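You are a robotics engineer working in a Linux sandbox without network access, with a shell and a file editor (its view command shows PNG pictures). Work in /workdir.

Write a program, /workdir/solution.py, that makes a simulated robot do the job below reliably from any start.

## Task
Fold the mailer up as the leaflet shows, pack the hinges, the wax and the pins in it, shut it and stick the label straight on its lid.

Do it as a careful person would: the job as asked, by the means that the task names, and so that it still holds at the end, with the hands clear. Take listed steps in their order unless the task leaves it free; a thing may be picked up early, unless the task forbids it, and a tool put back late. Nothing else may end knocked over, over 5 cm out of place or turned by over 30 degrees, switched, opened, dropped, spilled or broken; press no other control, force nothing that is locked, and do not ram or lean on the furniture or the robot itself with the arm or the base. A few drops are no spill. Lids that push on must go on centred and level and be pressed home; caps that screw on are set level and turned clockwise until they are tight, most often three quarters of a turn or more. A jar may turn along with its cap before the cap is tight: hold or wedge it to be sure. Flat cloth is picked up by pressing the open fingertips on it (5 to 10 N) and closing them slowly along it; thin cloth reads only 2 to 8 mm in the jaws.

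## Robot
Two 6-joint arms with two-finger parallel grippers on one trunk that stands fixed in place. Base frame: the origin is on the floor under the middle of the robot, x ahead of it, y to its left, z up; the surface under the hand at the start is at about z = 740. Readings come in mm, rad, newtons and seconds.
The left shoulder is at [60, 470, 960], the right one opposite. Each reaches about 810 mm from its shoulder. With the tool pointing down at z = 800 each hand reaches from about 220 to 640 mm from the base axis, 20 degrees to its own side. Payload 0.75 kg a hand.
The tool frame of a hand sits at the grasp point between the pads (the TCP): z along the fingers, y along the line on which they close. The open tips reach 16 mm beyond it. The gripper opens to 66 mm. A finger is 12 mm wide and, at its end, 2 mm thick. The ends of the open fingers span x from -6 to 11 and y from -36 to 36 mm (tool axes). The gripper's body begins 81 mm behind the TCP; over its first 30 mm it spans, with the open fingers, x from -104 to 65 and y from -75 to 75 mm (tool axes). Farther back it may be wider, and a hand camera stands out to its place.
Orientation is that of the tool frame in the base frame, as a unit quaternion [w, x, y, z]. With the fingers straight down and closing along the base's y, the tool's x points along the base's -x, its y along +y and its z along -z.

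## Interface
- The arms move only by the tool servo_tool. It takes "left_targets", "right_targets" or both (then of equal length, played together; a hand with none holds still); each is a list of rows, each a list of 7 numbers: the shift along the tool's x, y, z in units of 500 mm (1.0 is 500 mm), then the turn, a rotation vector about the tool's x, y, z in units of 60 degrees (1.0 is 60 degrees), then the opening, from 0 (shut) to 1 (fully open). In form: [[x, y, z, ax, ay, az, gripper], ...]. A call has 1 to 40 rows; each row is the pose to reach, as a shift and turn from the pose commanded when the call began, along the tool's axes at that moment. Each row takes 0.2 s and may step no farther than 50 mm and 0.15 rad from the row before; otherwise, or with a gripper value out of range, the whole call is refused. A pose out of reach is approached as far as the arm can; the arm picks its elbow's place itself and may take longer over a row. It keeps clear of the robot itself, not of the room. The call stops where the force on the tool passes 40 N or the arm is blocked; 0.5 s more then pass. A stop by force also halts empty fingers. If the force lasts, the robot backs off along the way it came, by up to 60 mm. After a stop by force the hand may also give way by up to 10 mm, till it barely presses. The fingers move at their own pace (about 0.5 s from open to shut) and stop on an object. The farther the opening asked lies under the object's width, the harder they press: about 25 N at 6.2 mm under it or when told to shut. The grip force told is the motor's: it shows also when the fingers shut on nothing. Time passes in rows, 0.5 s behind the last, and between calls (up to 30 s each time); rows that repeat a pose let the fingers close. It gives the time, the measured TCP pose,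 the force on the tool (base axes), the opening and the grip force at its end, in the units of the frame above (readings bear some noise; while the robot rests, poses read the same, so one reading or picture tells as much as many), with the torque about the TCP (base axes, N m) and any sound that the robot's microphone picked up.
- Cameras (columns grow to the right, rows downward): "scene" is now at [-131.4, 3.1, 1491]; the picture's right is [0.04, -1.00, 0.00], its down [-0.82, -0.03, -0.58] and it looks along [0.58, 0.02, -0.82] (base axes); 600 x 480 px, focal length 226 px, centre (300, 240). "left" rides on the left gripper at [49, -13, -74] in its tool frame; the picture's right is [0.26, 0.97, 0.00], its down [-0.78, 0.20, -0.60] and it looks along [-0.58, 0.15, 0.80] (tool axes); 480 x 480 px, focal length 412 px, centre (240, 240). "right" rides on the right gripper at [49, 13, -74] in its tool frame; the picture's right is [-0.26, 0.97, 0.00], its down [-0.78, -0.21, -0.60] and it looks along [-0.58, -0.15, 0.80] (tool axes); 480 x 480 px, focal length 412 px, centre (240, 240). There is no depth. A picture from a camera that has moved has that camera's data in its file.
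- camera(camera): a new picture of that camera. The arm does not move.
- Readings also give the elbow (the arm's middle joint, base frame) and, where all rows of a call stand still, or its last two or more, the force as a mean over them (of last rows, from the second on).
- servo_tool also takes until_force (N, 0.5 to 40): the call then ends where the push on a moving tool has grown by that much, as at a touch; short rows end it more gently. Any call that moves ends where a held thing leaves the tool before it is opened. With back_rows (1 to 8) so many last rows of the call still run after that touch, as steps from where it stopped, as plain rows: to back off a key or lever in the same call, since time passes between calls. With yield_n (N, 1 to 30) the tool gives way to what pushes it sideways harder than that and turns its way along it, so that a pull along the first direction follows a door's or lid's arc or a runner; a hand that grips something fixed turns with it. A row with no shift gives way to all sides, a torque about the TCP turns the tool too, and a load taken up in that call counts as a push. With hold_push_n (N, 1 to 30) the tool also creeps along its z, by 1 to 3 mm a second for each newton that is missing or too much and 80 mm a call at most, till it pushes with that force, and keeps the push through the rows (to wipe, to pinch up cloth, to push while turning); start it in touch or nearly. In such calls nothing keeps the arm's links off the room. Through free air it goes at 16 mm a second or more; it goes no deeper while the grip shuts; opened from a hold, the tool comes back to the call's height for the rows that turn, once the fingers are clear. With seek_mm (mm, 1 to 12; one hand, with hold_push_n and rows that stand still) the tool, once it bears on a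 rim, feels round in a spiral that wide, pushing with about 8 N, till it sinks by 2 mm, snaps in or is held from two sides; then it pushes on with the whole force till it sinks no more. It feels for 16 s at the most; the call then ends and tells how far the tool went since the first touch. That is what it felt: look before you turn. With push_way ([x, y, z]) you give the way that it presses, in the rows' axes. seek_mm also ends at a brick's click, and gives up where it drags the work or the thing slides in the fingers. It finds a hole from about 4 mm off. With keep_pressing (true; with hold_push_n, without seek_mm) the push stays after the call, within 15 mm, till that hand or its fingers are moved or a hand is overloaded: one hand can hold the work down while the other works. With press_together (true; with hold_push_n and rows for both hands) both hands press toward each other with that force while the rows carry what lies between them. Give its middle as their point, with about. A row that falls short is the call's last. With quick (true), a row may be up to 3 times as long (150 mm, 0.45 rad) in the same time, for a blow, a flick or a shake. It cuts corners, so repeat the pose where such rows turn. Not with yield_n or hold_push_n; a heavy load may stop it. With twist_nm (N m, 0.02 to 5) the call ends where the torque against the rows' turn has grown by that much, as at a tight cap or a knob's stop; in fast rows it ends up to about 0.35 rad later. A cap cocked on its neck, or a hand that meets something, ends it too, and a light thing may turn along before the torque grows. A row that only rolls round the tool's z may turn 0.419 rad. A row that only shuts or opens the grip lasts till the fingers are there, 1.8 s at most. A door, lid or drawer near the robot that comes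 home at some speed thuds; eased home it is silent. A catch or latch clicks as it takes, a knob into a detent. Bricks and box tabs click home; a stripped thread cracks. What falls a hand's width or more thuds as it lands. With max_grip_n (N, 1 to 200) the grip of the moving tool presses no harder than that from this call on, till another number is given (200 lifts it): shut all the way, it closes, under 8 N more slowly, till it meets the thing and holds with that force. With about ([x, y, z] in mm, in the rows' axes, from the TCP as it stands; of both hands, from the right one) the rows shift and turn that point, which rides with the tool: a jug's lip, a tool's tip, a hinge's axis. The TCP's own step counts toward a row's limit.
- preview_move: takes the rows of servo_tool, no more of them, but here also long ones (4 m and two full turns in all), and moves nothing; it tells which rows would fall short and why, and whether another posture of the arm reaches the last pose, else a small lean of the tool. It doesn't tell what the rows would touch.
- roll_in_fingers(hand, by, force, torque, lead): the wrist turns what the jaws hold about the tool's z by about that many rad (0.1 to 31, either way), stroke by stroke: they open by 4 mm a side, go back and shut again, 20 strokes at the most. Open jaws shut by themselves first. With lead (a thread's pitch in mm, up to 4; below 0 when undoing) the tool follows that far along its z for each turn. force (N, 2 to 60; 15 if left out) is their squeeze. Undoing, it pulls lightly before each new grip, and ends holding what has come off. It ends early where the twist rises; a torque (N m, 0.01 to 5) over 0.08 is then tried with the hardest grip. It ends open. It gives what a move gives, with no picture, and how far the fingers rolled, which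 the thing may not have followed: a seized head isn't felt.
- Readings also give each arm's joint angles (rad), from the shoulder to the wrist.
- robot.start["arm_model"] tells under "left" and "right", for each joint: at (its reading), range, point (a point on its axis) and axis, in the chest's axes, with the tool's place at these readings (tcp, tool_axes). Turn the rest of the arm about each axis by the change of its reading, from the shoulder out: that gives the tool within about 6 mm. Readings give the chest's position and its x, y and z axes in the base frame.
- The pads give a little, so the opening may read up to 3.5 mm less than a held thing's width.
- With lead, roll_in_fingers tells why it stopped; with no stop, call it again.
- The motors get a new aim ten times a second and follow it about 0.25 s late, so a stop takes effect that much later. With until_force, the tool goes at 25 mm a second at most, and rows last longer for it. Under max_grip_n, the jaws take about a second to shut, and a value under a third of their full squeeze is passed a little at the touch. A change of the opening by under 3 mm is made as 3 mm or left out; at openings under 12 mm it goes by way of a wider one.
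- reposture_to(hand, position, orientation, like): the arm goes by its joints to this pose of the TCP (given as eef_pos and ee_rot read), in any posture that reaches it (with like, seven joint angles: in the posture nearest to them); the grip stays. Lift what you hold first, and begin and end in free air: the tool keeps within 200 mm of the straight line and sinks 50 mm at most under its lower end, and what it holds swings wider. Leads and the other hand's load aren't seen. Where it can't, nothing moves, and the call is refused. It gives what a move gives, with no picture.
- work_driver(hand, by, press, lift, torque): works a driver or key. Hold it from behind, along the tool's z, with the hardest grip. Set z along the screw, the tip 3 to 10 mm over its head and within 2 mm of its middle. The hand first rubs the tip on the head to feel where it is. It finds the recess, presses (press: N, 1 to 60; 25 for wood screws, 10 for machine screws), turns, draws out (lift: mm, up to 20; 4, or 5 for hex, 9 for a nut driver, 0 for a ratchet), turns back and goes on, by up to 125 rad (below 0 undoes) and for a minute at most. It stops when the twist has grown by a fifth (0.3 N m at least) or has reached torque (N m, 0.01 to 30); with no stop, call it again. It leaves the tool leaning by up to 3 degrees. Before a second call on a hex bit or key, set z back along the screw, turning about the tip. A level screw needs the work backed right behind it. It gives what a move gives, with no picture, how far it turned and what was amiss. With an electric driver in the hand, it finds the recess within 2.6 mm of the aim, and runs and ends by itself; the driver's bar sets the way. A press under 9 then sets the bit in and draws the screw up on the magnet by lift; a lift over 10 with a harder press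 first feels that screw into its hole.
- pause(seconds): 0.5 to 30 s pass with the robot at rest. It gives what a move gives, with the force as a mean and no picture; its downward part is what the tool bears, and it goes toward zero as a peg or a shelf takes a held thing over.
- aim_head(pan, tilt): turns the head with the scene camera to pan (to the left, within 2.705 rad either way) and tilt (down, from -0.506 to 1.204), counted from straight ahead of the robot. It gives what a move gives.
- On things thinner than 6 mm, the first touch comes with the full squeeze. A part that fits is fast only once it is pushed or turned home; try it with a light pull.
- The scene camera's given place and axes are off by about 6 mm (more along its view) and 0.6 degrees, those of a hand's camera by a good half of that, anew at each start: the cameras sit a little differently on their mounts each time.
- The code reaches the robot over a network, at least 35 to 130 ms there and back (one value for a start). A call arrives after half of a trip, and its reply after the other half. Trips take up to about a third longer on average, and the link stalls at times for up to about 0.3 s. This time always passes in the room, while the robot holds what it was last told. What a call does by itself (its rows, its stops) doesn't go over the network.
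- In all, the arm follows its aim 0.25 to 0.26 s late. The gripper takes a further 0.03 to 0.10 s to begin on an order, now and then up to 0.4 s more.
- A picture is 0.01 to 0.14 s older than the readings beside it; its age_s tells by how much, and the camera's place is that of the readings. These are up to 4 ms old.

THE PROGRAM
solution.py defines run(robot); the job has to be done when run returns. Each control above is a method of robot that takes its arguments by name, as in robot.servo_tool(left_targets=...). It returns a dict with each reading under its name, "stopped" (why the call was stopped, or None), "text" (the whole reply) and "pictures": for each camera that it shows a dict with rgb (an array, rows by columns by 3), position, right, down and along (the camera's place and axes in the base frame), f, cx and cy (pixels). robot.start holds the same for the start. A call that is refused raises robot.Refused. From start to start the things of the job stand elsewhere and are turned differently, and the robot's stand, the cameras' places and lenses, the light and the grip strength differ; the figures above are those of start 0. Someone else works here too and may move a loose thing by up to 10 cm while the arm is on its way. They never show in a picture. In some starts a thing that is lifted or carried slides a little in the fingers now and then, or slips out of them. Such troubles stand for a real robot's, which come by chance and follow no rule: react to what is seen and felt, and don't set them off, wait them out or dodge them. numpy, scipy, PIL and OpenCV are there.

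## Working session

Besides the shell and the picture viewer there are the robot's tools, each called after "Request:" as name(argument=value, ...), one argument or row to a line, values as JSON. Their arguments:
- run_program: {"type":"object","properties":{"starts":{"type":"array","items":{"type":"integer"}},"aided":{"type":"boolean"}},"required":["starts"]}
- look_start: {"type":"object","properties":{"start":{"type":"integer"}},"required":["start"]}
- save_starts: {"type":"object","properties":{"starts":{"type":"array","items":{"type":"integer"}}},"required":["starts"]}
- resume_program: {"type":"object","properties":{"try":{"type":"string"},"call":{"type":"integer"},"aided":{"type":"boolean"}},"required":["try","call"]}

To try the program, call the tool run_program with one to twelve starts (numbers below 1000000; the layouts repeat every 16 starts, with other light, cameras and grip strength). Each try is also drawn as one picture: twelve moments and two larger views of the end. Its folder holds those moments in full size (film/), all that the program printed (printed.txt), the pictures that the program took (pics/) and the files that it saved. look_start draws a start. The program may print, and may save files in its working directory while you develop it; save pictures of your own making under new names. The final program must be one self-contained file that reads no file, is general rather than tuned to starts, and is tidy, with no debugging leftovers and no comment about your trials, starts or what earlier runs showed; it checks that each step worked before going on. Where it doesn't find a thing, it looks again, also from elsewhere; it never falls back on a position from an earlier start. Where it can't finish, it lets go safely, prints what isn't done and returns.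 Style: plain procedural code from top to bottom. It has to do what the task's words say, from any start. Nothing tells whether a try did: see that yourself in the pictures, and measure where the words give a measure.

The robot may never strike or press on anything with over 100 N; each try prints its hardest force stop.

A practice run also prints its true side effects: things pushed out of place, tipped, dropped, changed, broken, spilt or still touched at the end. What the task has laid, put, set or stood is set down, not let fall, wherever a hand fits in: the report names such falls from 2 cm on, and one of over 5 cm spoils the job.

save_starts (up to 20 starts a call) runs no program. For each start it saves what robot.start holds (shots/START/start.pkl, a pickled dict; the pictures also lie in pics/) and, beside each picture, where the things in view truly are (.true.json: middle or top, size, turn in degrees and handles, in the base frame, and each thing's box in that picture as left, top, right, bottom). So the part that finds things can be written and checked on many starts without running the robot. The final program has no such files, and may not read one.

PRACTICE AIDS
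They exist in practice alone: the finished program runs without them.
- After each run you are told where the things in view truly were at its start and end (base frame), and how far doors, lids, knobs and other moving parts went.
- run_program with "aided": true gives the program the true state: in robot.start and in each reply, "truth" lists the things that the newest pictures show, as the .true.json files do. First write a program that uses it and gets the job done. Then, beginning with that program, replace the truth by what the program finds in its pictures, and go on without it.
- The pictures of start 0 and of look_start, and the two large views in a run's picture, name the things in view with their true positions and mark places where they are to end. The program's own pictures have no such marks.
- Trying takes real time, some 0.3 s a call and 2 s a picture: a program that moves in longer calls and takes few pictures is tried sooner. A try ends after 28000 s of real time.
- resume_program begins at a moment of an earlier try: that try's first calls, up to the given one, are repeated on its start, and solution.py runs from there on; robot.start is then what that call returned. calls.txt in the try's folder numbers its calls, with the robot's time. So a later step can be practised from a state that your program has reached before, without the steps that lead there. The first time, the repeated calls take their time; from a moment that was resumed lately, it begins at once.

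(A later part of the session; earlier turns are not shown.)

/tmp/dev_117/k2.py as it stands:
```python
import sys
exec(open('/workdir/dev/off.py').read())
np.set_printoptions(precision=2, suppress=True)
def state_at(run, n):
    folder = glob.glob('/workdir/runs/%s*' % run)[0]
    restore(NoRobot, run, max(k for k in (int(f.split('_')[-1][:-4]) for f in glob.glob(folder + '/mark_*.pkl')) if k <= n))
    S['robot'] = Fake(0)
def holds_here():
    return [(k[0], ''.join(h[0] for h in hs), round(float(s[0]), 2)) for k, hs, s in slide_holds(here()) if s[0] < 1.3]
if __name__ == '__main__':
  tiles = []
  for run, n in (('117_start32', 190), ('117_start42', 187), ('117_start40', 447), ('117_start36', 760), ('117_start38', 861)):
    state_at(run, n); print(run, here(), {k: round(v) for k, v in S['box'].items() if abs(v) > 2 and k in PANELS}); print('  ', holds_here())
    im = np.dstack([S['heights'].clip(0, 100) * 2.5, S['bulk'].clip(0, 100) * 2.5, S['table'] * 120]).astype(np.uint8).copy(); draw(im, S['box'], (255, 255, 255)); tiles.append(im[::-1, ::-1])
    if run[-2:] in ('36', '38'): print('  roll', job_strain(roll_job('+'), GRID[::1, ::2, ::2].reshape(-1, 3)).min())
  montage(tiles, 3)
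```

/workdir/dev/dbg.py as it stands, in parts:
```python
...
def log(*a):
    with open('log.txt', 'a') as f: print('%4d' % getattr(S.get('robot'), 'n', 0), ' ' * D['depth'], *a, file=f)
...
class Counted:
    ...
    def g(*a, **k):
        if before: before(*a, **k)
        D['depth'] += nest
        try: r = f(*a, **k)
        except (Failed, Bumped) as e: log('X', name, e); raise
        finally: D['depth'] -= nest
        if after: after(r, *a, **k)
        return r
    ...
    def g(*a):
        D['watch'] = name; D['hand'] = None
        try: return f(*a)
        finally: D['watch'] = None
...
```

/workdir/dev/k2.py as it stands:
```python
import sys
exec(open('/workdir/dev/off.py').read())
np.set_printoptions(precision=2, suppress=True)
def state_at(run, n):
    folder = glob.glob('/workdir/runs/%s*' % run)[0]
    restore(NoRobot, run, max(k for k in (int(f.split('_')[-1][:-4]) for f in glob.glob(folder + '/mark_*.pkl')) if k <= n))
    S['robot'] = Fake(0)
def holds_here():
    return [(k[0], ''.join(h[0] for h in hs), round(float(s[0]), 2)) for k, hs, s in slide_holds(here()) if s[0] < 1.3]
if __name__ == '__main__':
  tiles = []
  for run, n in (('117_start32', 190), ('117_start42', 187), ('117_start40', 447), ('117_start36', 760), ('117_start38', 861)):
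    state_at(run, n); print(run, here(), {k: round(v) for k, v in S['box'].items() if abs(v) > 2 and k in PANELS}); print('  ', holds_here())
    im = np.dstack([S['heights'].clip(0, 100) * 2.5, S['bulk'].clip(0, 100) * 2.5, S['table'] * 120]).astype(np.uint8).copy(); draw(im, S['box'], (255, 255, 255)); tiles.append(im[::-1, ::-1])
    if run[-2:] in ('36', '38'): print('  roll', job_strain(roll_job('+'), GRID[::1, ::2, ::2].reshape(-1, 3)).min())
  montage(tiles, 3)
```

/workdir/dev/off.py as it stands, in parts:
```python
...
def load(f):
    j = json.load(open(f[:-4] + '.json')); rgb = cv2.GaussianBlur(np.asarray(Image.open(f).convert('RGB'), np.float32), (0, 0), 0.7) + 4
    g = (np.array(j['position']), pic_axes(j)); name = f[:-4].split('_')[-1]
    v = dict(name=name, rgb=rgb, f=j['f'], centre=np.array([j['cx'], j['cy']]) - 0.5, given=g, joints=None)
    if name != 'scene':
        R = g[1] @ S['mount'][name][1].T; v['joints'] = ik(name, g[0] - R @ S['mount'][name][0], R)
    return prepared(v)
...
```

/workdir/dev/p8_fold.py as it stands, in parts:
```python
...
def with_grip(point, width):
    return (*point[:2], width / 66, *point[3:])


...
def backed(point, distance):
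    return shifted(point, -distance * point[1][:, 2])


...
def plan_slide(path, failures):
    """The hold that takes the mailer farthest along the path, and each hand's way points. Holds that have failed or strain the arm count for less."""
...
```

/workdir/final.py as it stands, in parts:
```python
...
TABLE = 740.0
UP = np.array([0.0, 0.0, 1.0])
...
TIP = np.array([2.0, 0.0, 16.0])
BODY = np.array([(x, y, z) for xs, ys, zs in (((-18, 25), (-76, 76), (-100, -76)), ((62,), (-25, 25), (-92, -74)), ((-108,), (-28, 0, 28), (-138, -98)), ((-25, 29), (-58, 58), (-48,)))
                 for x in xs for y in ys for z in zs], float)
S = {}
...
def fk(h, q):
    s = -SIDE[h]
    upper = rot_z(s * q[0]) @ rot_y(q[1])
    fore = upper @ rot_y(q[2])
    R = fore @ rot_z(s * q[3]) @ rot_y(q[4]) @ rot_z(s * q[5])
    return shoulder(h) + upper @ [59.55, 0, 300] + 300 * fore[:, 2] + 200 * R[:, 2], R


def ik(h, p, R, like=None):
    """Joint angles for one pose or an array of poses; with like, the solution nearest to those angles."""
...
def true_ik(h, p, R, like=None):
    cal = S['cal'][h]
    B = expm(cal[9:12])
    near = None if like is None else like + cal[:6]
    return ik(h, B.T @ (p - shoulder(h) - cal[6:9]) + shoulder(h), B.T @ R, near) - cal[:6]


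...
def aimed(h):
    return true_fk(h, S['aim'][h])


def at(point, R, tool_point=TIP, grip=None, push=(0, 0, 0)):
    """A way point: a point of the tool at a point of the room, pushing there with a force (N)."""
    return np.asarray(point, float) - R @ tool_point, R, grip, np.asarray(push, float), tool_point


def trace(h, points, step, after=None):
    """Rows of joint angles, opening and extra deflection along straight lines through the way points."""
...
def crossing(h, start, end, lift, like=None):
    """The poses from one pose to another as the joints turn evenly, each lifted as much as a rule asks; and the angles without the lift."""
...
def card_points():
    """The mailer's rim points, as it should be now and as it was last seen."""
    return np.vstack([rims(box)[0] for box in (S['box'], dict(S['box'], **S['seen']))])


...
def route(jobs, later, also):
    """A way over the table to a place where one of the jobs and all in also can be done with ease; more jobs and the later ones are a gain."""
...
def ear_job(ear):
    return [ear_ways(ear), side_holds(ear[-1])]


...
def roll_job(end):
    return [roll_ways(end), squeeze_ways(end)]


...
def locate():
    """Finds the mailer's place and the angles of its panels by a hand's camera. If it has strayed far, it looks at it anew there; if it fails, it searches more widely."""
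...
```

```bash
cd /workdir/dev; cat sim.py
```

```text
import sys, time, pickle, json, glob, gzip, os
exec(open('/workdir/final.py').read())
exec(open('/workdir/dev/off.py').read().replace("exec(open('/workdir/solution.py').read())", ''))
np.set_printoptions(precision=0, suppress=True)
real_map, real_look, rc, rp = map_things, look, choose, plan_slide
for seed in map(int, sys.argv[1:] or range(16)):
    n = seed % 16; t0 = time.time(); map_things, look = real_map, real_look; rng = np.random.default_rng(seed)
    fake_heights(n); T = S['T']; H = S['heights']
    S['heights'] = H * ((H > 40) | (MAP_Y > 470)); S['bulk'] = np.maximum(S['heights'], cv2.dilate(S['heights'] * (S['heights'] > 40), disk(5)))
    S['label'] = np.r_[T['label']['centre'][:2], np.radians(T['label']['yaw'])]
    folders = sorted(f for f in glob.glob('/workdir/runs/1[1-9]*_start*') if int(f.split('start')[-1]) % 16 == n and int(f.split('/')[-1][:3]) >= 117 and os.path.exists(f + '/log.txt') and 'PINCH_UP' in open(f + '/log.txt').read() and 'RESUME' not in open(f + '/log.txt').read())
    if folders:
        k = int(next(l for l in open(folders[0] + '/log.txt') if 'PINCH_UP' in l).split()[0])
        _, s, m = pickle.load(gzip.open(folders[0] + '/mark_%d.pkl' % k, 'rb'))
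        S.update({k: v.astype(np.float32 if k in ('heights', 'bulk') else np.uint8) for k, v in m.items()}); S['items'] = s['items']
        if seed >= 16 or 1: S['cal'] = s['cal']
    if seed >= 16:
        for _ in range(500):
            S['box'].update(x=rng.uniform(290, 470), y=rng.uniform(-10, 215), yaw=rng.uniform(-np.pi, np.pi))
            if crowding(here())[0] == 0: break
    out = ['(%.0f,%.0f,%.0f)' % tuple(here()[0] * [1, 1, 57.3])]; S['trained'] = ['left']
    def nop(*a, **k): return True
    for f in 'park look map_things move travel settle wait press_on lift_off stroke follow together find_item peel_label lay_label back_out evidence'.split(): globals()[f] = nop
    def locate(*a):
        x = rng.normal(size=3) * ((7, 7, 0.05) if sys._getframe(1).f_code.co_name == 'slide' else (3, 3, 0.015))
        for k, d in zip(('x', 'y', 'yaw'), x): S['box'][k] += d
    S['reply'] = dict(S['reply'], left_gripper_force=9, right_gripper_force=9)
    def lid_still_up(*a): return 0
    def jaws(*a): S['clicks'] += 2; return 0
    def where(h, point=TIP): return S['last'][h][0] + S['last'][h][1] @ point
    def move(h, *points, **k): S.setdefault('last', {})[h] = points[-1]; return True
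    def aimed(h): return S['last'][h][:2]
    def choose(job):
        r = rc(job); out.append('%s%s%.0f' % (sys._getframe(1 + (sys._getframe(1).f_code.co_name == 'take_up')).f_code.co_name.replace('fold_', '')[:3], r[0][0].upper(), 10 * job_strain(job, here())[0])); return r
    def plan_slide(path, f):
        r = rp(path, f)
        if not r: out.append('NOHOLD'); return r
        n = len(next(iter(r[2].values()))); worst = slide_holds(path[:n])[r[0]][2].max()
        out.append('%s%s%s(%.0f,%.0f,%.0f)' % (r[1][0], '!' * int(worst > 0.99) + '!' * int(worst > 1.08), '>' if n == len(path) else '~', *(path[n - 1] * [1, 1, 57.3]))); return r
    try:
        nv = len(blank_views('right')[0]); label = S.pop('label')
        if nv < 100: bring([middle_job()], [[pinch_ways('tuck')], back_job()]); out.append('v%d' % len(blank_views('right')[0]))
        S['trained'].append('right'); S['label'] = label; S['label_grips'] = label_grips()
        fold_back(0); S['box'].update({'tuck': 20., 'back ear-': -14., 'back ear+': -14., 'back': 83., 'lid': -32.}); locate(); fold_front(0); locate(); lift_flaps('inner-', 'inner+')
        work('ear', lambda: under(65, 'back ear-', 'front ear-', 'back ear+', 'front ear+'), fold_ear, 10)
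        work('roll', unrolled, roll_side, 7)
        work('wing', lambda: under(79, 'wing-', 'wing+'), fold_wing, 6)
        bring([pack_job()], [tuck_job(), shut_job(), label_job()]); out.append('pack')
        S['items'] = {k: (np.r_[spot('floor', SLOTS[k], 0)[:2], S['box']['yaw'] + np.pi / 2, 0], ITEMS[k]) for k in ITEMS}
        fold_tuck(0); locate(); tuck_in(0); locate(); press_lid(); locate(); bring([label_job(11)], limit=0.8); out.append('lab%.0f' % (10 * job_strain(label_job(11), here())[0])); press_label()
    except Failed as e: out.append('FAILED %s' % e)
    print(seed, '%.0fs' % (time.time() - t0), sum('(' in o for o in out) - 1, ' '.join(out), flush=True)
```

```bash
cd /workdir/dev; cat > m1.py <<'E'
exec(open('/workdir/dev/k2.py').read().split("if __name__")[0])
import gzip
_, s7, m7 = pickle.load(gzip.open('/workdir/runs/125_start86/mark_807.pkl', 'rb'))
state_at('125_start86', 789)
S.update({k: v.astype(np.float32 if k in ('heights', 'bulk') else np.uint8) for k, v in m7.items()})
print(s7['sent']['left'][0], ik('left', *s7['sent']['left']), s7['trim'], s7['cal']['left'])
ears=['front ear+']
path = route([ear_job(e) for e in ears], [roll_job('-'), roll_job('+')], ())
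print(path[[0,-1]]*[1,1,57.3])
number, kind, ways = plan_slide(path, [])
pts = ways['left']; q=None
for p,R,*_ in pts:
    q = true_ik('left', p, R, q); print(p, q)
S['aim']['left']=q
S['box'].update(zip(('x','y','yaw'), path[len(pts)-1]))
rows = trace('left', [with_grip(backed(pts[-1], 40), 44)], 25); q=rows[-1][0]; S['aim']['left']=q
p,R = aimed('left'); rows = trace('left', [at(p+90*UP,R,np.zeros(3))], 20); q=rows[-1][0]; S['aim']['left']=q; print('lifted', q)
def look_from(h,p,R):
    height = max(card_points()[:, 2].max() + 25, TABLE + 110)
    lift = lambda p, R: height - (p + np.vstack([BODY, TIP]) @ R.T)[:, 2].min()
    P,RR,mid = crossing(h, aimed(h), at(p,R,np.zeros(3),1), lift, S['aim'][h])
    for a,b,c in zip(P,RR,mid): print(a, true_ik(h,a,b), c)
    print('target', p, true_ik(h,p,R))
    raise SystemExit
park=lambda h:None
locate()
E
python m1.py
```

```text
[ 459.04  107.92 1040.26] [ 0.79  0.83  0.34 -0.16  1.96 -2.78] {'left': array([0., 0., 0., 0., 0., 0.]), 'right': array([0., 0., 0., 0., 0., 0.])} [-0.01  0.   -0.    0.07  0.03 -0.04 -1.09  2.99 -0.69 -0.   -0.    0.   -7.51  2.74 11.73 -0.   -0.   -0.  ]
route 20 [350.   165.   -82.51]
[[407.95  43.69  59.56]
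 [350.   165.   -82.51]]
slide jaws 28 l 17/20 [350. 120. -60.]
[266.32 129.23 902.16] [ 1.19  0.06  2.15 -0.63  0.56  2.67]
[264.96 147.3  902.16] [ 1.13 -0.    2.24 -0.54  0.47  2.45]
[279.43 163.4  902.16] [ 1.02 -0.04  2.28 -0.33  0.39  2.05]
[295.87 177.47 902.16] [ 0.9  -0.05  2.29 -0.03  0.37  1.55]
[314.01 189.28 902.16] [ 0.78 -0.03  2.27  0.26  0.41  1.06]
[333.54 198.61 902.16] [0.67 0.01 2.22 0.44 0.49 0.69]
[339.11 220.32 902.16] [0.57 0.01 2.22 0.55 0.59 0.4 ]
[360.39 224.29 902.16] [0.5  0.08 2.12 0.57 0.71 0.21]
[382.   225.44 902.16] [0.45 0.17 2.01 0.57 0.82 0.07]
[403.58 223.77 902.16] [ 0.42  0.26  1.87  0.54  0.94 -0.03]
[424.75 219.29 902.16] [ 0.4   0.35  1.72  0.52  1.05 -0.12]
[430.16 227.08 902.16] [ 0.38  0.4   1.65  0.49  1.15 -0.23]
[449.45 217.28 902.16] [ 0.38  0.5   1.48  0.46  1.27 -0.29]
[467.3  205.04 902.16] [ 0.4   0.61  1.28  0.43  1.39 -0.35]
[468.4  205.57 902.16] [ 0.41  0.66  1.2   0.4   1.48 -0.44]
[482.47 204.13 902.16] [ 0.41  0.76  1.02  0.37  1.61 -0.51]
[494.28 200.99 902.16] [ 0.42  0.87  0.81  0.34  1.75 -0.58]
lifted [ 0.39  0.98  0.2   0.44  2.21 -0.37]
[ 493.43  217.88 1018.98] [ 0.39  0.98  0.2   0.44  2.21 -0.37] [ 0.39  0.98  0.2   0.44  2.21 -0.37]
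[ 494.08  213.49 1019.05] [ 0.4   0.96  0.23  0.43  2.18 -0.41] [ 0.4   0.96  0.23  0.43  2.18 -0.41]
[ 494.63  209.28 1019.07] [ 0.41  0.95  0.26  0.41  2.15 -0.45] [ 0.41  0.95  0.26  0.41  2.15 -0.45]
[ 495.08  205.25 1019.04] [ 0.42  0.93  0.29  0.4   2.12 -0.5 ] [ 0.42  0.93  0.29  0.4   2.12 -0.5 ]
[ 495.42  201.4  1018.96] [ 0.42  0.91  0.32  0.39  2.09 -0.54] [ 0.42  0.91  0.32  0.39  2.09 -0.54]
[ 495.67  197.71 1018.83] [ 0.43  0.89  0.36  0.37  2.06 -0.59] [ 0.43  0.89  0.36  0.37  2.06 -0.59]
[ 495.81  194.21 1018.65] [ 0.44  0.87  0.39  0.36  2.03 -0.63] [ 0.44  0.87  0.39  0.36  2.03 -0.63]
[ 495.86  190.87 1018.44] [ 0.45  0.85  0.42  0.34  2.01 -0.68] [ 0.45  0.85  0.42  0.34  2.01 -0.68]
[ 495.8   187.71 1018.19] [ 0.46  0.84  0.45  0.33  1.98 -0.72] [ 0.46  0.84  0.45  0.33  1.98 -0.72]
[ 495.65  184.72 1017.91] [ 0.46  0.82  0.48  0.32  1.95 -0.77] [ 0.46  0.82  0.48  0.32  1.95 -0.77]
[ 495.4   181.9  1017.59] [ 0.47  0.8   0.52  0.3   1.92 -0.81] [ 0.47  0.8   0.52  0.3   1.92 -0.81]
[ 495.05  179.25 1017.25] [ 0.48  0.78  0.55  0.29  1.89 -0.86] [ 0.48  0.78  0.55  0.29  1.89 -0.86]
[ 494.61  176.75 1016.89] [ 0.49  0.76  0.58  0.27  1.86 -0.9 ] [ 0.49  0.76  0.58  0.27  1.86 -0.9 ]
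[ 494.07  174.42 1016.5 ] [ 0.5   0.74  0.61  0.26  1.83 -0.94] [ 0.5   0.74  0.61  0.26  1.83 -0.94]
[ 493.44  172.25 1016.1 ] [ 0.5   0.73  0.64  0.25  1.8  -0.99] [ 0.5   0.73  0.64  0.25  1.8  -0.99]
[ 492.72  170.23 1015.68] [ 0.51  0.71  0.67  0.23  1.77 -1.03] [ 0.51  0.71  0.67  0.23  1.77 -1.03]
[ 491.9   168.36 1015.25] [ 0.52  0.69  0.71  0.22  1.74 -1.08] [ 0.52  0.69  0.71  0.22  1.74 -1.08]
[ 490.99  166.63 1014.81] [ 0.53  0.67  0.74  0.21  1.71 -1.12] [ 0.53  0.67  0.74  0.21  1.71 -1.12]
[ 489.99  165.05 1014.36] [ 0.54  0.65  0.77  0.19  1.68 -1.17] [ 0.54  0.65  0.77  0.19  1.68 -1.17]
[ 488.9   163.61 1013.91] [ 0.55  0.64  0.8   0.18  1.65 -1.21] [ 0.55  0.64  0.8   0.18  1.65 -1.21]
[ 487.71  162.3  1013.45] [ 0.55  0.62  0.83  0.16  1.63 -1.26] [ 0.55  0.62  0.83  0.16  1.63 -1.26]
[ 486.44  161.11 1013.  ] [ 0.56  0.6   0.86  0.15  1.6  -1.3 ] [ 0.56  0.6   0.86  0.15  1.6  -1.3 ]
[ 485.08  160.05 1012.54] [ 0.57  0.58  0.9   0.14  1.57 -1.34] [ 0.57  0.58  0.9   0.14  1.57 -1.34]
[ 483.63  159.12 1012.09] [ 0.58  0.56  0.93  0.12  1.54 -1.39] [ 0.58  0.56  0.93  0.12  1.54 -1.39]
[ 482.09  158.29 1011.64] [ 0.59  0.54  0.96  0.11  1.51 -1.43] [ 0.59  0.54  0.96  0.11  1.51 -1.43]
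[ 480.47  157.57 1011.2 ] [ 0.59  0.53  0.99  0.09  1.48 -1.48] [ 0.59  0.53  0.99  0.09  1.48 -1.48]
[ 478.75  156.96 1010.76] [ 0.6   0.51  1.02  0.08  1.45 -1.52] [ 0.6   0.51  1.02  0.08  1.45 -1.52]
[ 476.95  156.44 1010.33] [ 0.61  0.49  1.05  0.07  1.42 -1.57] [ 0.61  0.49  1.05  0.07  1.42 -1.57]
[ 475.05  156.02 1009.91] [ 0.62  0.47  1.09  0.05  1.39 -1.61] [ 0.62  0.47  1.09  0.05  1.39 -1.61]
[ 473.07  155.69 1009.5 ] [ 0.63  0.45  1.12  0.04  1.36 -1.66] [ 0.63  0.45  1.12  0.04  1.36 -1.66]
[ 470.99  155.43 1009.09] [ 0.64  0.44  1.15  0.02  1.33 -1.7 ] [ 0.64  0.44  1.15  0.02  1.33 -1.7 ]
[ 468.83  155.26 1008.69] [ 0.64  0.42  1.18  0.01  1.3  -1.74] [ 0.64  0.42  1.18  0.01  1.3  -1.74]
[ 466.57  155.16 1008.29] [ 0.65  0.4   1.21 -0.    1.27 -1.79] [ 0.65  0.4   1.21 -0.    1.27 -1.79]
[ 464.22  155.12 1007.9 ] [ 0.66  0.38  1.24 -0.02  1.25 -1.83] [ 0.66  0.38  1.24 -0.02  1.25 -1.83]
[ 461.77  155.15 1007.52] [ 0.67  0.36  1.28 -0.03  1.22 -1.88] [ 0.67  0.36  1.28 -0.03  1.22 -1.88]
[ 459.23  155.23 1007.14] [ 0.68  0.34  1.31 -0.05  1.19 -1.92] [ 0.68  0.34  1.31 -0.05  1.19 -1.92]
[ 456.59  155.37 1006.76] [ 0.68  0.33  1.34 -0.06  1.16 -1.97] [ 0.68  0.33  1.34 -0.06  1.16 -1.97]
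[ 453.85  155.55 1006.38] [ 0.69  0.31  1.37 -0.07  1.13 -2.01] [ 0.69  0.31  1.37 -0.07  1.13 -2.01]
[ 451.01  155.78 1006.  ] [ 0.7   0.29  1.4  -0.09  1.1  -2.06] [ 0.7   0.29  1.4  -0.09  1.1  -2.06]
[ 448.06  156.05 1005.61] [ 0.71  0.27  1.44 -0.1   1.07 -2.1 ] [ 0.71  0.27  1.44 -0.1   1.07 -2.1 ]
[ 445.01  156.35 1005.22] [ 0.72  0.25  1.47 -0.11  1.04 -2.14] [ 0.72  0.25  1.47 -0.11  1.04 -2.14]
[ 441.85  156.69 1004.83] [ 0.72  0.24  1.5  -0.13  1.01 -2.19] [ 0.72  0.24  1.5  -0.13  1.01 -2.19]
[ 438.59  157.06 1004.42] [ 0.73  0.22  1.53 -0.14  0.98 -2.23] [ 0.73  0.22  1.53 -0.14  0.98 -2.23]
[ 435.2   157.45 1004.  ] [ 0.74  0.2   1.56 -0.16  0.95 -2.28] [ 0.74  0.2   1.56 -0.16  0.95 -2.28]
[ 431.71  157.87 1003.56] [ 0.75  0.18  1.59 -0.17  0.92 -2.32] [ 0.75  0.18  1.59 -0.17  0.92 -2.32]
[ 428.09  158.31 1003.1 ] [ 0.76  0.16  1.63 -0.18  0.89 -2.37] [ 0.76  0.16  1.63 -0.18  0.89 -2.37]
[ 424.35  158.77 1002.62] [ 0.77  0.14  1.66 -0.2   0.87 -2.41] [ 0.77  0.14  1.66 -0.2   0.87 -2.41]
[ 420.49  159.25 1002.11] [ 0.77  0.13  1.69 -0.21  0.84 -2.46] [ 0.77  0.13  1.69 -0.21  0.84 -2.46]
[ 416.5   159.75 1001.58] [ 0.78  0.11  1.72 -0.23  0.81 -2.5 ] [ 0.78  0.11  1.72 -0.23  0.81 -2.5 ]
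[ 412.39  160.27 1001.01] [ 0.79  0.09  1.75 -0.24  0.78 -2.54] [ 0.79  0.09  1.75 -0.24  0.78 -2.54]
[ 408.14  160.8  1000.41] [ 0.8   0.07  1.78 -0.25  0.75 -2.59] [ 0.8   0.07  1.78 -0.25  0.75 -2.59]
[403.75 161.35 999.76] [ 0.81  0.05  1.82 -0.27  0.72 -2.63] [ 0.81  0.05  1.82 -0.27  0.72 -2.63]
[399.23 161.91 999.07] [ 0.81  0.04  1.85 -0.28  0.69 -2.68] [ 0.81  0.04  1.85 -0.28  0.69 -2.68]
target [399.23 161.91 999.07] [ 0.81  0.04  1.85 -0.28  0.69 -2.68]
```

```bash
cd /workdir; cat > dev/m2.py <<'E'
import glob, pickle, re, numpy as np
np.set_printoptions(precision=1, suppress=True)
for f in sorted(glob.glob('/workdir/runs/1[12][0-9]_start*/log.txt')):
    L = open(f).read().split('\n')
    if 'RESUME' in L[0] or int(f.split('/')[-2][:3]) < 117: continue
    try: k = next(i for i, l in enumerate(L) if 'FOLD_FRONT' in l)
    except StopIteration: continue
    j = next((i for i in range(k, len(L)) if 'stroke' in L[i]), None)
    if j is None or ' X ' in L[j]: continue
    s = next(i for i in range(j, 0, -1) if ' seen ' in L[i]); n = int(L[s].split()[0])
    v = pickle.load(open(f[:-7] + 'views_%04d.pkl' % n, 'rb')); t, g = v['true'], v['got']
    m = re.search(r'\((-?\d+) (-?\d+) (-?\d+)', L[j]); a = np.array(list(map(float, m.groups())))
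    c, sn = np.cos(t['yaw']), np.sin(t['yaw']); M = np.array([[c, sn], [-sn, c]])
    z = [float(l.split()[-1]) for l in L[k:j] if 'pinch w' in l]
    print(f.split('/')[-2][:11].ljust(12), 'front %4.1f est %4.1f' % (t['front'], g['front']), 'err', M @ [g['x'] - t['x'], g['y'] - t['y']], 'at', np.round([t['x'], t['y'], np.degrees(t['yaw'])]), 'moved', M @ (a[:2] - [t['x'], t['y']]), round(a[2] - np.degrees(t['yaw'])), 'z', z[-1:], re.search(r'front.(-?\d+)', L[j]).group(1), 'eased' * any('eased' in l for l in L[s:j]))
E
python dev/m2.py
```

```text
117_start33  front 22.0 est 24.5 err [-4.4 -0.6] at [371.  78.  -8.] moved [-0.7  5. ] 2 z [0.0] 142 
117_start34  front 20.1 est 21.5 err [-5.6  1.2] at [388.  60.   0.] moved [0. 4.] 2 z [1.1] 144 
117_start35  front 17.5 est 17.8 err [1.  3.7] at [ 353.   86. -157.] moved [0.9 7.2] -4 z [2.2] 145 
117_start36  front  7.4 est  9.0 err [ 2.9 -0.8] at [ 368.   75. -165.] moved [0.8 7. ] -2 z [0.8] 142 
117_start37  front 22.5 est 22.7 err [8.9 0.2] at [ 406.   88. -163.] moved [-0.2  6.3] -4 z [0.9] 145 
117_start38  front 19.7 est 20.6 err [5.7 0.9] at [ 371.   79. -164.] moved [1. 7.] -4 z [1.4] 145 
117_start39  front 19.8 est 19.4 err [-2.4 -2.5] at [ 369.   64. -164.] moved [-0.3  6.3] -3 z [0.8] 142 
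119_start44  front 19.3 est 22.3 err [ 2.9 -4. ] at [ 396.   45. -134.] moved [ 0.9 12. ] -5 z [1.6] 137 
119_start45  front 19.8 est 22.3 err [ 0.7 -0.7] at [ 385.   42. -151.] moved [-0.  10.3] -5 z [1.7] 140 
119_start46  front 21.4 est 22.3 err [3.9 0.2] at [ 387.   87. -164.] moved [1.2 8. ] -4 z [1.5] 146 
119_start47  front 19.9 est 23.1 err [ 4.4 -2. ] at [ 391.   61. -135.] moved [ 2.1 12. ] -5 z [2.1] 138 
119_start48  front 19.1 est 20.2 err [-3.1 -0.8] at [ 371.   48. -142.] moved [ 0.8 10.8] -5 z [1.9] 139 
119_start49  front 14.2 est 16.9 err [ 5.9 -3.2] at [ 394.   62. -165.] moved [0.3 5.1] -3 z [1.3] 144 
119_start54  front 17.3 est 17.7 err [ 3.5 -5.8] at [ 415.  101. -114.] moved [ 5.4 10.1] -3 z [2.4] 141 
119_start56  front 20.4 est 23.1 err [2.5 8.1] at [ 483.   30. -144.] moved [0.7 9.4] -5 z [2.1] 140 
119_start58  front 19.2 est 21.2 err [0.9 0.8] at [ 403.  108. -116.] moved [ 3.7 10.7] -4 z [2.3] 141 
119_start59  front 21.0 est 22.5 err [ 3.3 -2.8] at [ 390.   90. -117.] moved [ 4.4 11.2] -4 z [1.8] 141 
122_start61  front 19.5 est 21.6 err [-2.4 -1.5] at [ 384.   41. -150.] moved [ 0.2 10.3] -5 z [1.5] 139 
122_start63  front 23.6 est 24.7 err [ 5.9 -1.2] at [ 391.   59. -142.] moved [ 1.6 10.2] -5 z [2.9] 142 
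122_start65  front 10.7 est 11.8 err [0.1 0.1] at [ 380.   84. -164.] moved [-1.2  6.6] -4 z [1.7] 148 
122_start66  front 18.5 est 19.7 err [ 7.9 -0. ] at [ 415.   20. -180.] moved [1. 5.] 358 z [2.5] 147 
122_start67  front 17.8 est 18.9 err [1.9 5.3] at [ 385.   65. -133.] moved [ 2.5 10.5] -3 z [1.7] 141 
122_start69  front 17.7 est 19.1 err [ 8.7 -1.7] at [ 414.   49. -142.] moved [ 1.6 10.2] -5 z [1.0] 141 
122_start71  front 18.4 est 19.7 err [-0.2 -1.3] at [ 385.   43. -150.] moved [0.5 8.9] -5 z [1.0] 140 
122_start72  front 21.6 est 24.2 err [0.9 7.7] at [ 472.   31. -146.] moved [0.3 9.4] -4 z [1.5] 142 
122_start73  front 19.0 est 20.9 err [ 4.1 -4.6] at [ 396.   59. -135.] moved [ 0.7 16.3] -7 z [1.7] 134 
122_start74  front 11.3 est 14.1 err [2.8 1. ] at [ 414.   32. -148.] moved [1.7 8.4] -3 z [2.0] 143 
122_start75  front 13.1 est 15.0 err [2.  2.5] at [ 390.   62. -134.] moved [ 3.  11.3] -3 z [1.0] 142 
125_start10  front 22.5 est 24.8 err [ 3.4 -3.1] at [ 394.   61. -128.] moved [ 2.3 13.2] -4 z [0.5] 23 
125_start10  front 25.3 est 27.1 err [-0.9  7.4] at [ 469.   29. -147.] moved [0.5 8. ] -4 z [0.8] 138 
125_start76  front  5.7 est  7.3 err [ 1.2 -0.6] at [ 388.   41. -150.] moved [-0.3  9.4] -4 z [1.0] 142 
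125_start78  front 18.5 est 19.7 err [3.4 0.9] at [ 384.   90. -165.] moved [-0.6  5.3] -3 z [0.5] 147 
125_start79  front 17.7 est 19.0 err [6.2 0.6] at [ 364.   68. -141.] moved [ 1.  10.8] -4 z [2.6] 18 
125_start80  front 19.9 est 21.9 err [ 0.7 -3.9] at [ 385.   42. -150.] moved [-0.8  8.6] -5 z [0.4] 32 
125_start84  front 16.5 est 18.7 err [ 5.1 -1. ] at [ 391.   62. -142.] moved [2.5 3.2] -1 z [0.7] 12 
125_start86  front 18.1 est 19.4 err [ 7.8 -2.9] at [ 400.   75. -134.] moved [ 2.3 12. ] -3 z [2.0] 141 
125_start87  front 17.9 est 17.6 err [-0.8 -0.5] at [ 383.   42. -150.] moved [-1.2  9.9] -5 z [0.4] 143 
125_start88  front 19.8 est 22.3 err [2.3 8.3] at [ 482.   35. -143.] moved [ 2.8 10.4] -5 z [1.8] 136 
125_start91  front 12.1 est 13.9 err [ 4.5 -1.9] at [ 395.   58. -135.] moved [ 2.1 10.6] -3 z [1.6] 140 
125_start95  front 22.2 est 23.0 err [3.1 1.5] at [ 383.   62. -134.] moved [ 1.6 11.3] -4 z [3.4] 142 
```

```bash
cd /workdir; cat > dev/m3.py <<'E'
import glob, pickle, gzip, os
exec(open('/workdir/final.py').read())
np.set_printoptions(precision=0, suppress=True)
for d in sorted(glob.glob('/workdir/runs/12[25]_start*')):
    out = []
    for f in sorted(glob.glob(d + '/views_*.pkl')):
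        n = int(f[-8:-4]); m = d + '/mark_%d.pkl' % n
        if not os.path.exists(m): continue
        v = pickle.load(open(f, 'rb'))['views'][-1]; s = pickle.load(gzip.open(m, 'rb'))[1]; h = v['name']
        e = fk(h, v['joints'])[0] - fk(h, s['aim'][h])[0]
        out.append('%d:%.0f' % (n, np.linalg.norm(e)) + (str(e) if np.linalg.norm(e) > 6 else ''))
    print(d[-11:], *out)
E
python dev/m3.py; grep " ! [a-z]" runs/12[25]_*/log.txt | cut -c1-120
```

```text
122_start61 163:0 271:1 422:3 466:1 525:2 578:2 610:1 685:2 736:1 756:2 853:2 952:2 1031:1 1108:2 1198:1 1256:1 1324:3 1348:0
122_start63 157:3 202:5 303:0 373:0 486:3 531:2 599:1 651:2 686:2 762:4 795:3 816:2 874:1 1018:1 1196:1 1216:2 1410:1
122_start65 139:4 184:3 251:2 352:1 400:2 425:1 458:3 509:3 568:1 602:2 622:1 715:1 814:0 867:1 1035:1 1092:2 1179:17[-6. 15. -5.] 1299:2 1361:5 1436:2 1460:3
122_start66 165:1 210:3 234:2 299:1 321:2 424:4 460:3 502:1 555:1 630:3 666:1 716:1 736:3 825:4 954:1 1010:2 1089:3 1177:2 1264:2 1338:2 1365:1
122_start67 146:1 295:2 364:1 450:3 495:1 558:1 613:2 646:2 720:2 758:1 780:2 867:2 962:1 1045:3 1121:2 1208:1 1273:1 1337:1 1368:5
122_start68 174:2 300:1 373:2
122_start69 120:1 296:3 439:3 484:3 547:3 602:2 636:2 693:2 727:3 748:1 841:3 938:3 1017:3 1091:1 1179:2 1261:2 1327:2 1351:2
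122_start71 188:1 312:2 379:1 465:1 510:1 556:2 634:0 666:1 722:1 754:1 770:1 867:1 965:2 1044:2 1120:2 1207:1 1278:1 1354:2 1381:2
122_start72 213:1 258:4 361:1 435:3 461:1 564:3 610:3 675:2 728:1 777:1 844:2 880:2 920:1 1014:1 1109:3 1193:2 1264:1 1363:3 1452:3 1505:2 1580:0
122_start73 143:1 285:2 357:2 444:3 485:1 529:1 599:1 652:2 708:2 787:3 860:2 1018:2 1113:3 1193:3 1301:3 1389:3 1458:2 1533:2 1561:1
122_start74 116:3 161:4 264:3 404:2 448:4 516:2 573:3 608:1 689:2 741:3 783:1 883:3 989:3 1061:3 1130:5 1231:3 1297:1 1373:5 1399:2
122_start75 135:2 180:2 251:1 325:1 419:1 466:2 530:1 586:2 619:2 693:2 745:1 882:2 986:2 1064:1 1139:2 1244:2 1308:2 1374:2 1395:1
25_start100 179:1 301:1 374:2 465:2 507:3 555:2 620:3 669:2 704:2 781:4 817:3 836:2 927:2 1043:1 1116:2 1194:3 1300:3 1374:1 1438:1 1464:2
25_start104 192:2 237:4 337:1 413:2 442:1 539:1 586:3 654:2 708:2 760:2 835:1 870:5 910:2 1014:1 1118:4 1200:7[ 0. -0.  7.] 1262:1 1319:0 1376:1 1477:1 1538:7[-1.  1.  7.] 1615:3 1641:4
125_start76 161:2 207:3 276:3 351:2 376:1 469:4 515:2 540:2 576:2 633:5 689:2 724:3 744:1 835:1 929:1 986:1 1064:4 1156:2 1219:4 1283:1 1309:4
125_start78 158:1 333:1 440:1 481:1 509:2 543:2 597:1 671:1 719:1 737:2 827:1 921:1 1000:2 1069:2 1153:1 1224:1 1294:2 1325:3
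125_start79 163:3 208:3 273:1 341:0 544:22[-7. -7. 20.] 592:19[-6. -4. 17.] 640:23[-9. -5. 21.]
125_start80 181:1 330:1 426:2 513:1 557:3 598:3 625:2 656:3 713:2 771:3 806:2 825:3 923:2 1015:2 1073:1 1154:1 1242:2 1306:3 1382:1 1412:3
125_start84 173:3 302:1 406:2 498:20[-0.  4. 20.] 540:16[-1.  4. 16.] 583:17[-2.  3. 17.]
125_start86 208:3 251:2 359:2 429:3 519:3 560:6 625:4 680:2 712:2 789:1
125_start87 190:2 321:2 389:1 500:2 540:3 585:2 664:2 695:1 748:2 783:1 801:1 893:2 994:1 1063:2 1136:2 1249:7[0. 2. 7.] 1323:8[2. 2. 7.] 1407:6 1431:5
125_start88 217:2 262:3 359:3 505:3 547:1 590:2 655:3 677:2 734:1 770:1 841:1 870:2 909:2 1003:2 1107:2 1198:3 1256:2 1310:1 1366:2 1428:2 1544:2 1627:3 1699:1 1723:2
125_start91 114:2 159:4 231:2 305:2 406:3 445:2 489:1 554:5 610:3 644:2 719:1 776:1 908:1 1010:2 1089:1 1177:1 1253:1 1335:1 1404:2 1477:2 1501:1
125_start95 164:3 209:3 278:1 352:2 433:2 481:2 541:3 598:2 629:1 705:3 755:4 776:2 869:2 970:2 1045:1 1125:2 1213:2 1278:4 1350:3 1375:2
runs/122_start61/log.txt: 179     ! stopped in row 6 (right hand): the force on the tool passed its limit at 40 N (the r
runs/122_start63/log.txt: 857    ! stopped in row 1 (left hand): the force on the tool passed its limit at 40 N (the rea
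runs/122_start63/log.txt:1001   ! stopped in row 1 (right hand): the force on the tool passed its limit at 40 N (the rea
runs/122_start63/log.txt:1079   ! stopped in row 5 (right hand): the held thing left the tool; the commanded pose is now
runs/122_start63/log.txt:1083   ! stopped in row 2 (right hand): the held thing left the tool; the commanded pose is now
runs/122_start63/log.txt:1089   ! stopped in row 4 (right hand): the held thing left the tool; the commanded pose is now
runs/122_start65/log.txt:1188    ! stopped in row 1 (left hand): the force on the tool passed its limit at 40 N (the rea
runs/122_start71/log.txt: 204     ! stopped in row 3 (left hand): the force on the tool passed its limit at 40 N (the re
runs/122_start72/log.txt: 449    ! stopped in row 12 (left hand): the force on the tool passed its limit at 40 N (the re
runs/122_start75/log.txt:  95   ! stopped in row 8 (right hand): the force on the tool passed its limit at 40 N (the rea
runs/122_start75/log.txt: 341    ! stopped (left hand): the force on the tool passed its limit at 40 N (the readings are
runs/122_start75/log.txt: 342    ! stopped in row 1 (left hand): the held thing left the tool; the commanded pose is now
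runs/122_start75/log.txt:1555   ! stopped in row 1 (right hand): the force on the tool passed its limit at 40 N (the rea
runs/122_start75/log.txt:1610   ! stopped in row 1 (right hand): the force on the tool passed its limit at 40 N (the rea
runs/125_start100/log.txt:1258    ! stopped in row 5 (left hand): the held thing left the tool; the commanded pose is no
runs/125_start104/log.txt: 430    ! stopped in row 11 (left hand): the force on the tool passed its limit at 40 N (the r
runs/125_start79/log.txt: 357    ! stopped (left hand): the force on the tool passed its limit at 40 N (the readings are
runs/125_start86/log.txt: 156   ! stopped in row 2 (left hand): the force on the tool passed its limit at 41 N (the read
runs/125_start86/log.txt: 807   ! stopped in row 14 (left hand): the arm was blocked; the commanded pose is now the meas
runs/125_start86/log.txt: 821  ! stopped in row 34 (left hand): the arm was blocked; the commanded pose is now the measu
runs/125_start86/log.txt: 824   ! stopped in row 40 (left hand): the arm was blocked; the commanded pose is now the meas
runs/125_start87/log.txt:1202     ! stopped in row 1 (left hand): the force on the tool passed its limit at 40 N (the re
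runs/125_start88/log.txt:1502    ! stopped in row 5 (left hand): the held thing left the tool; the commanded pose is now
runs/125_start91/log.txt: 322    ! stopped in row 12 (left hand): the force on the tool passed its limit at 40 N (the re
```

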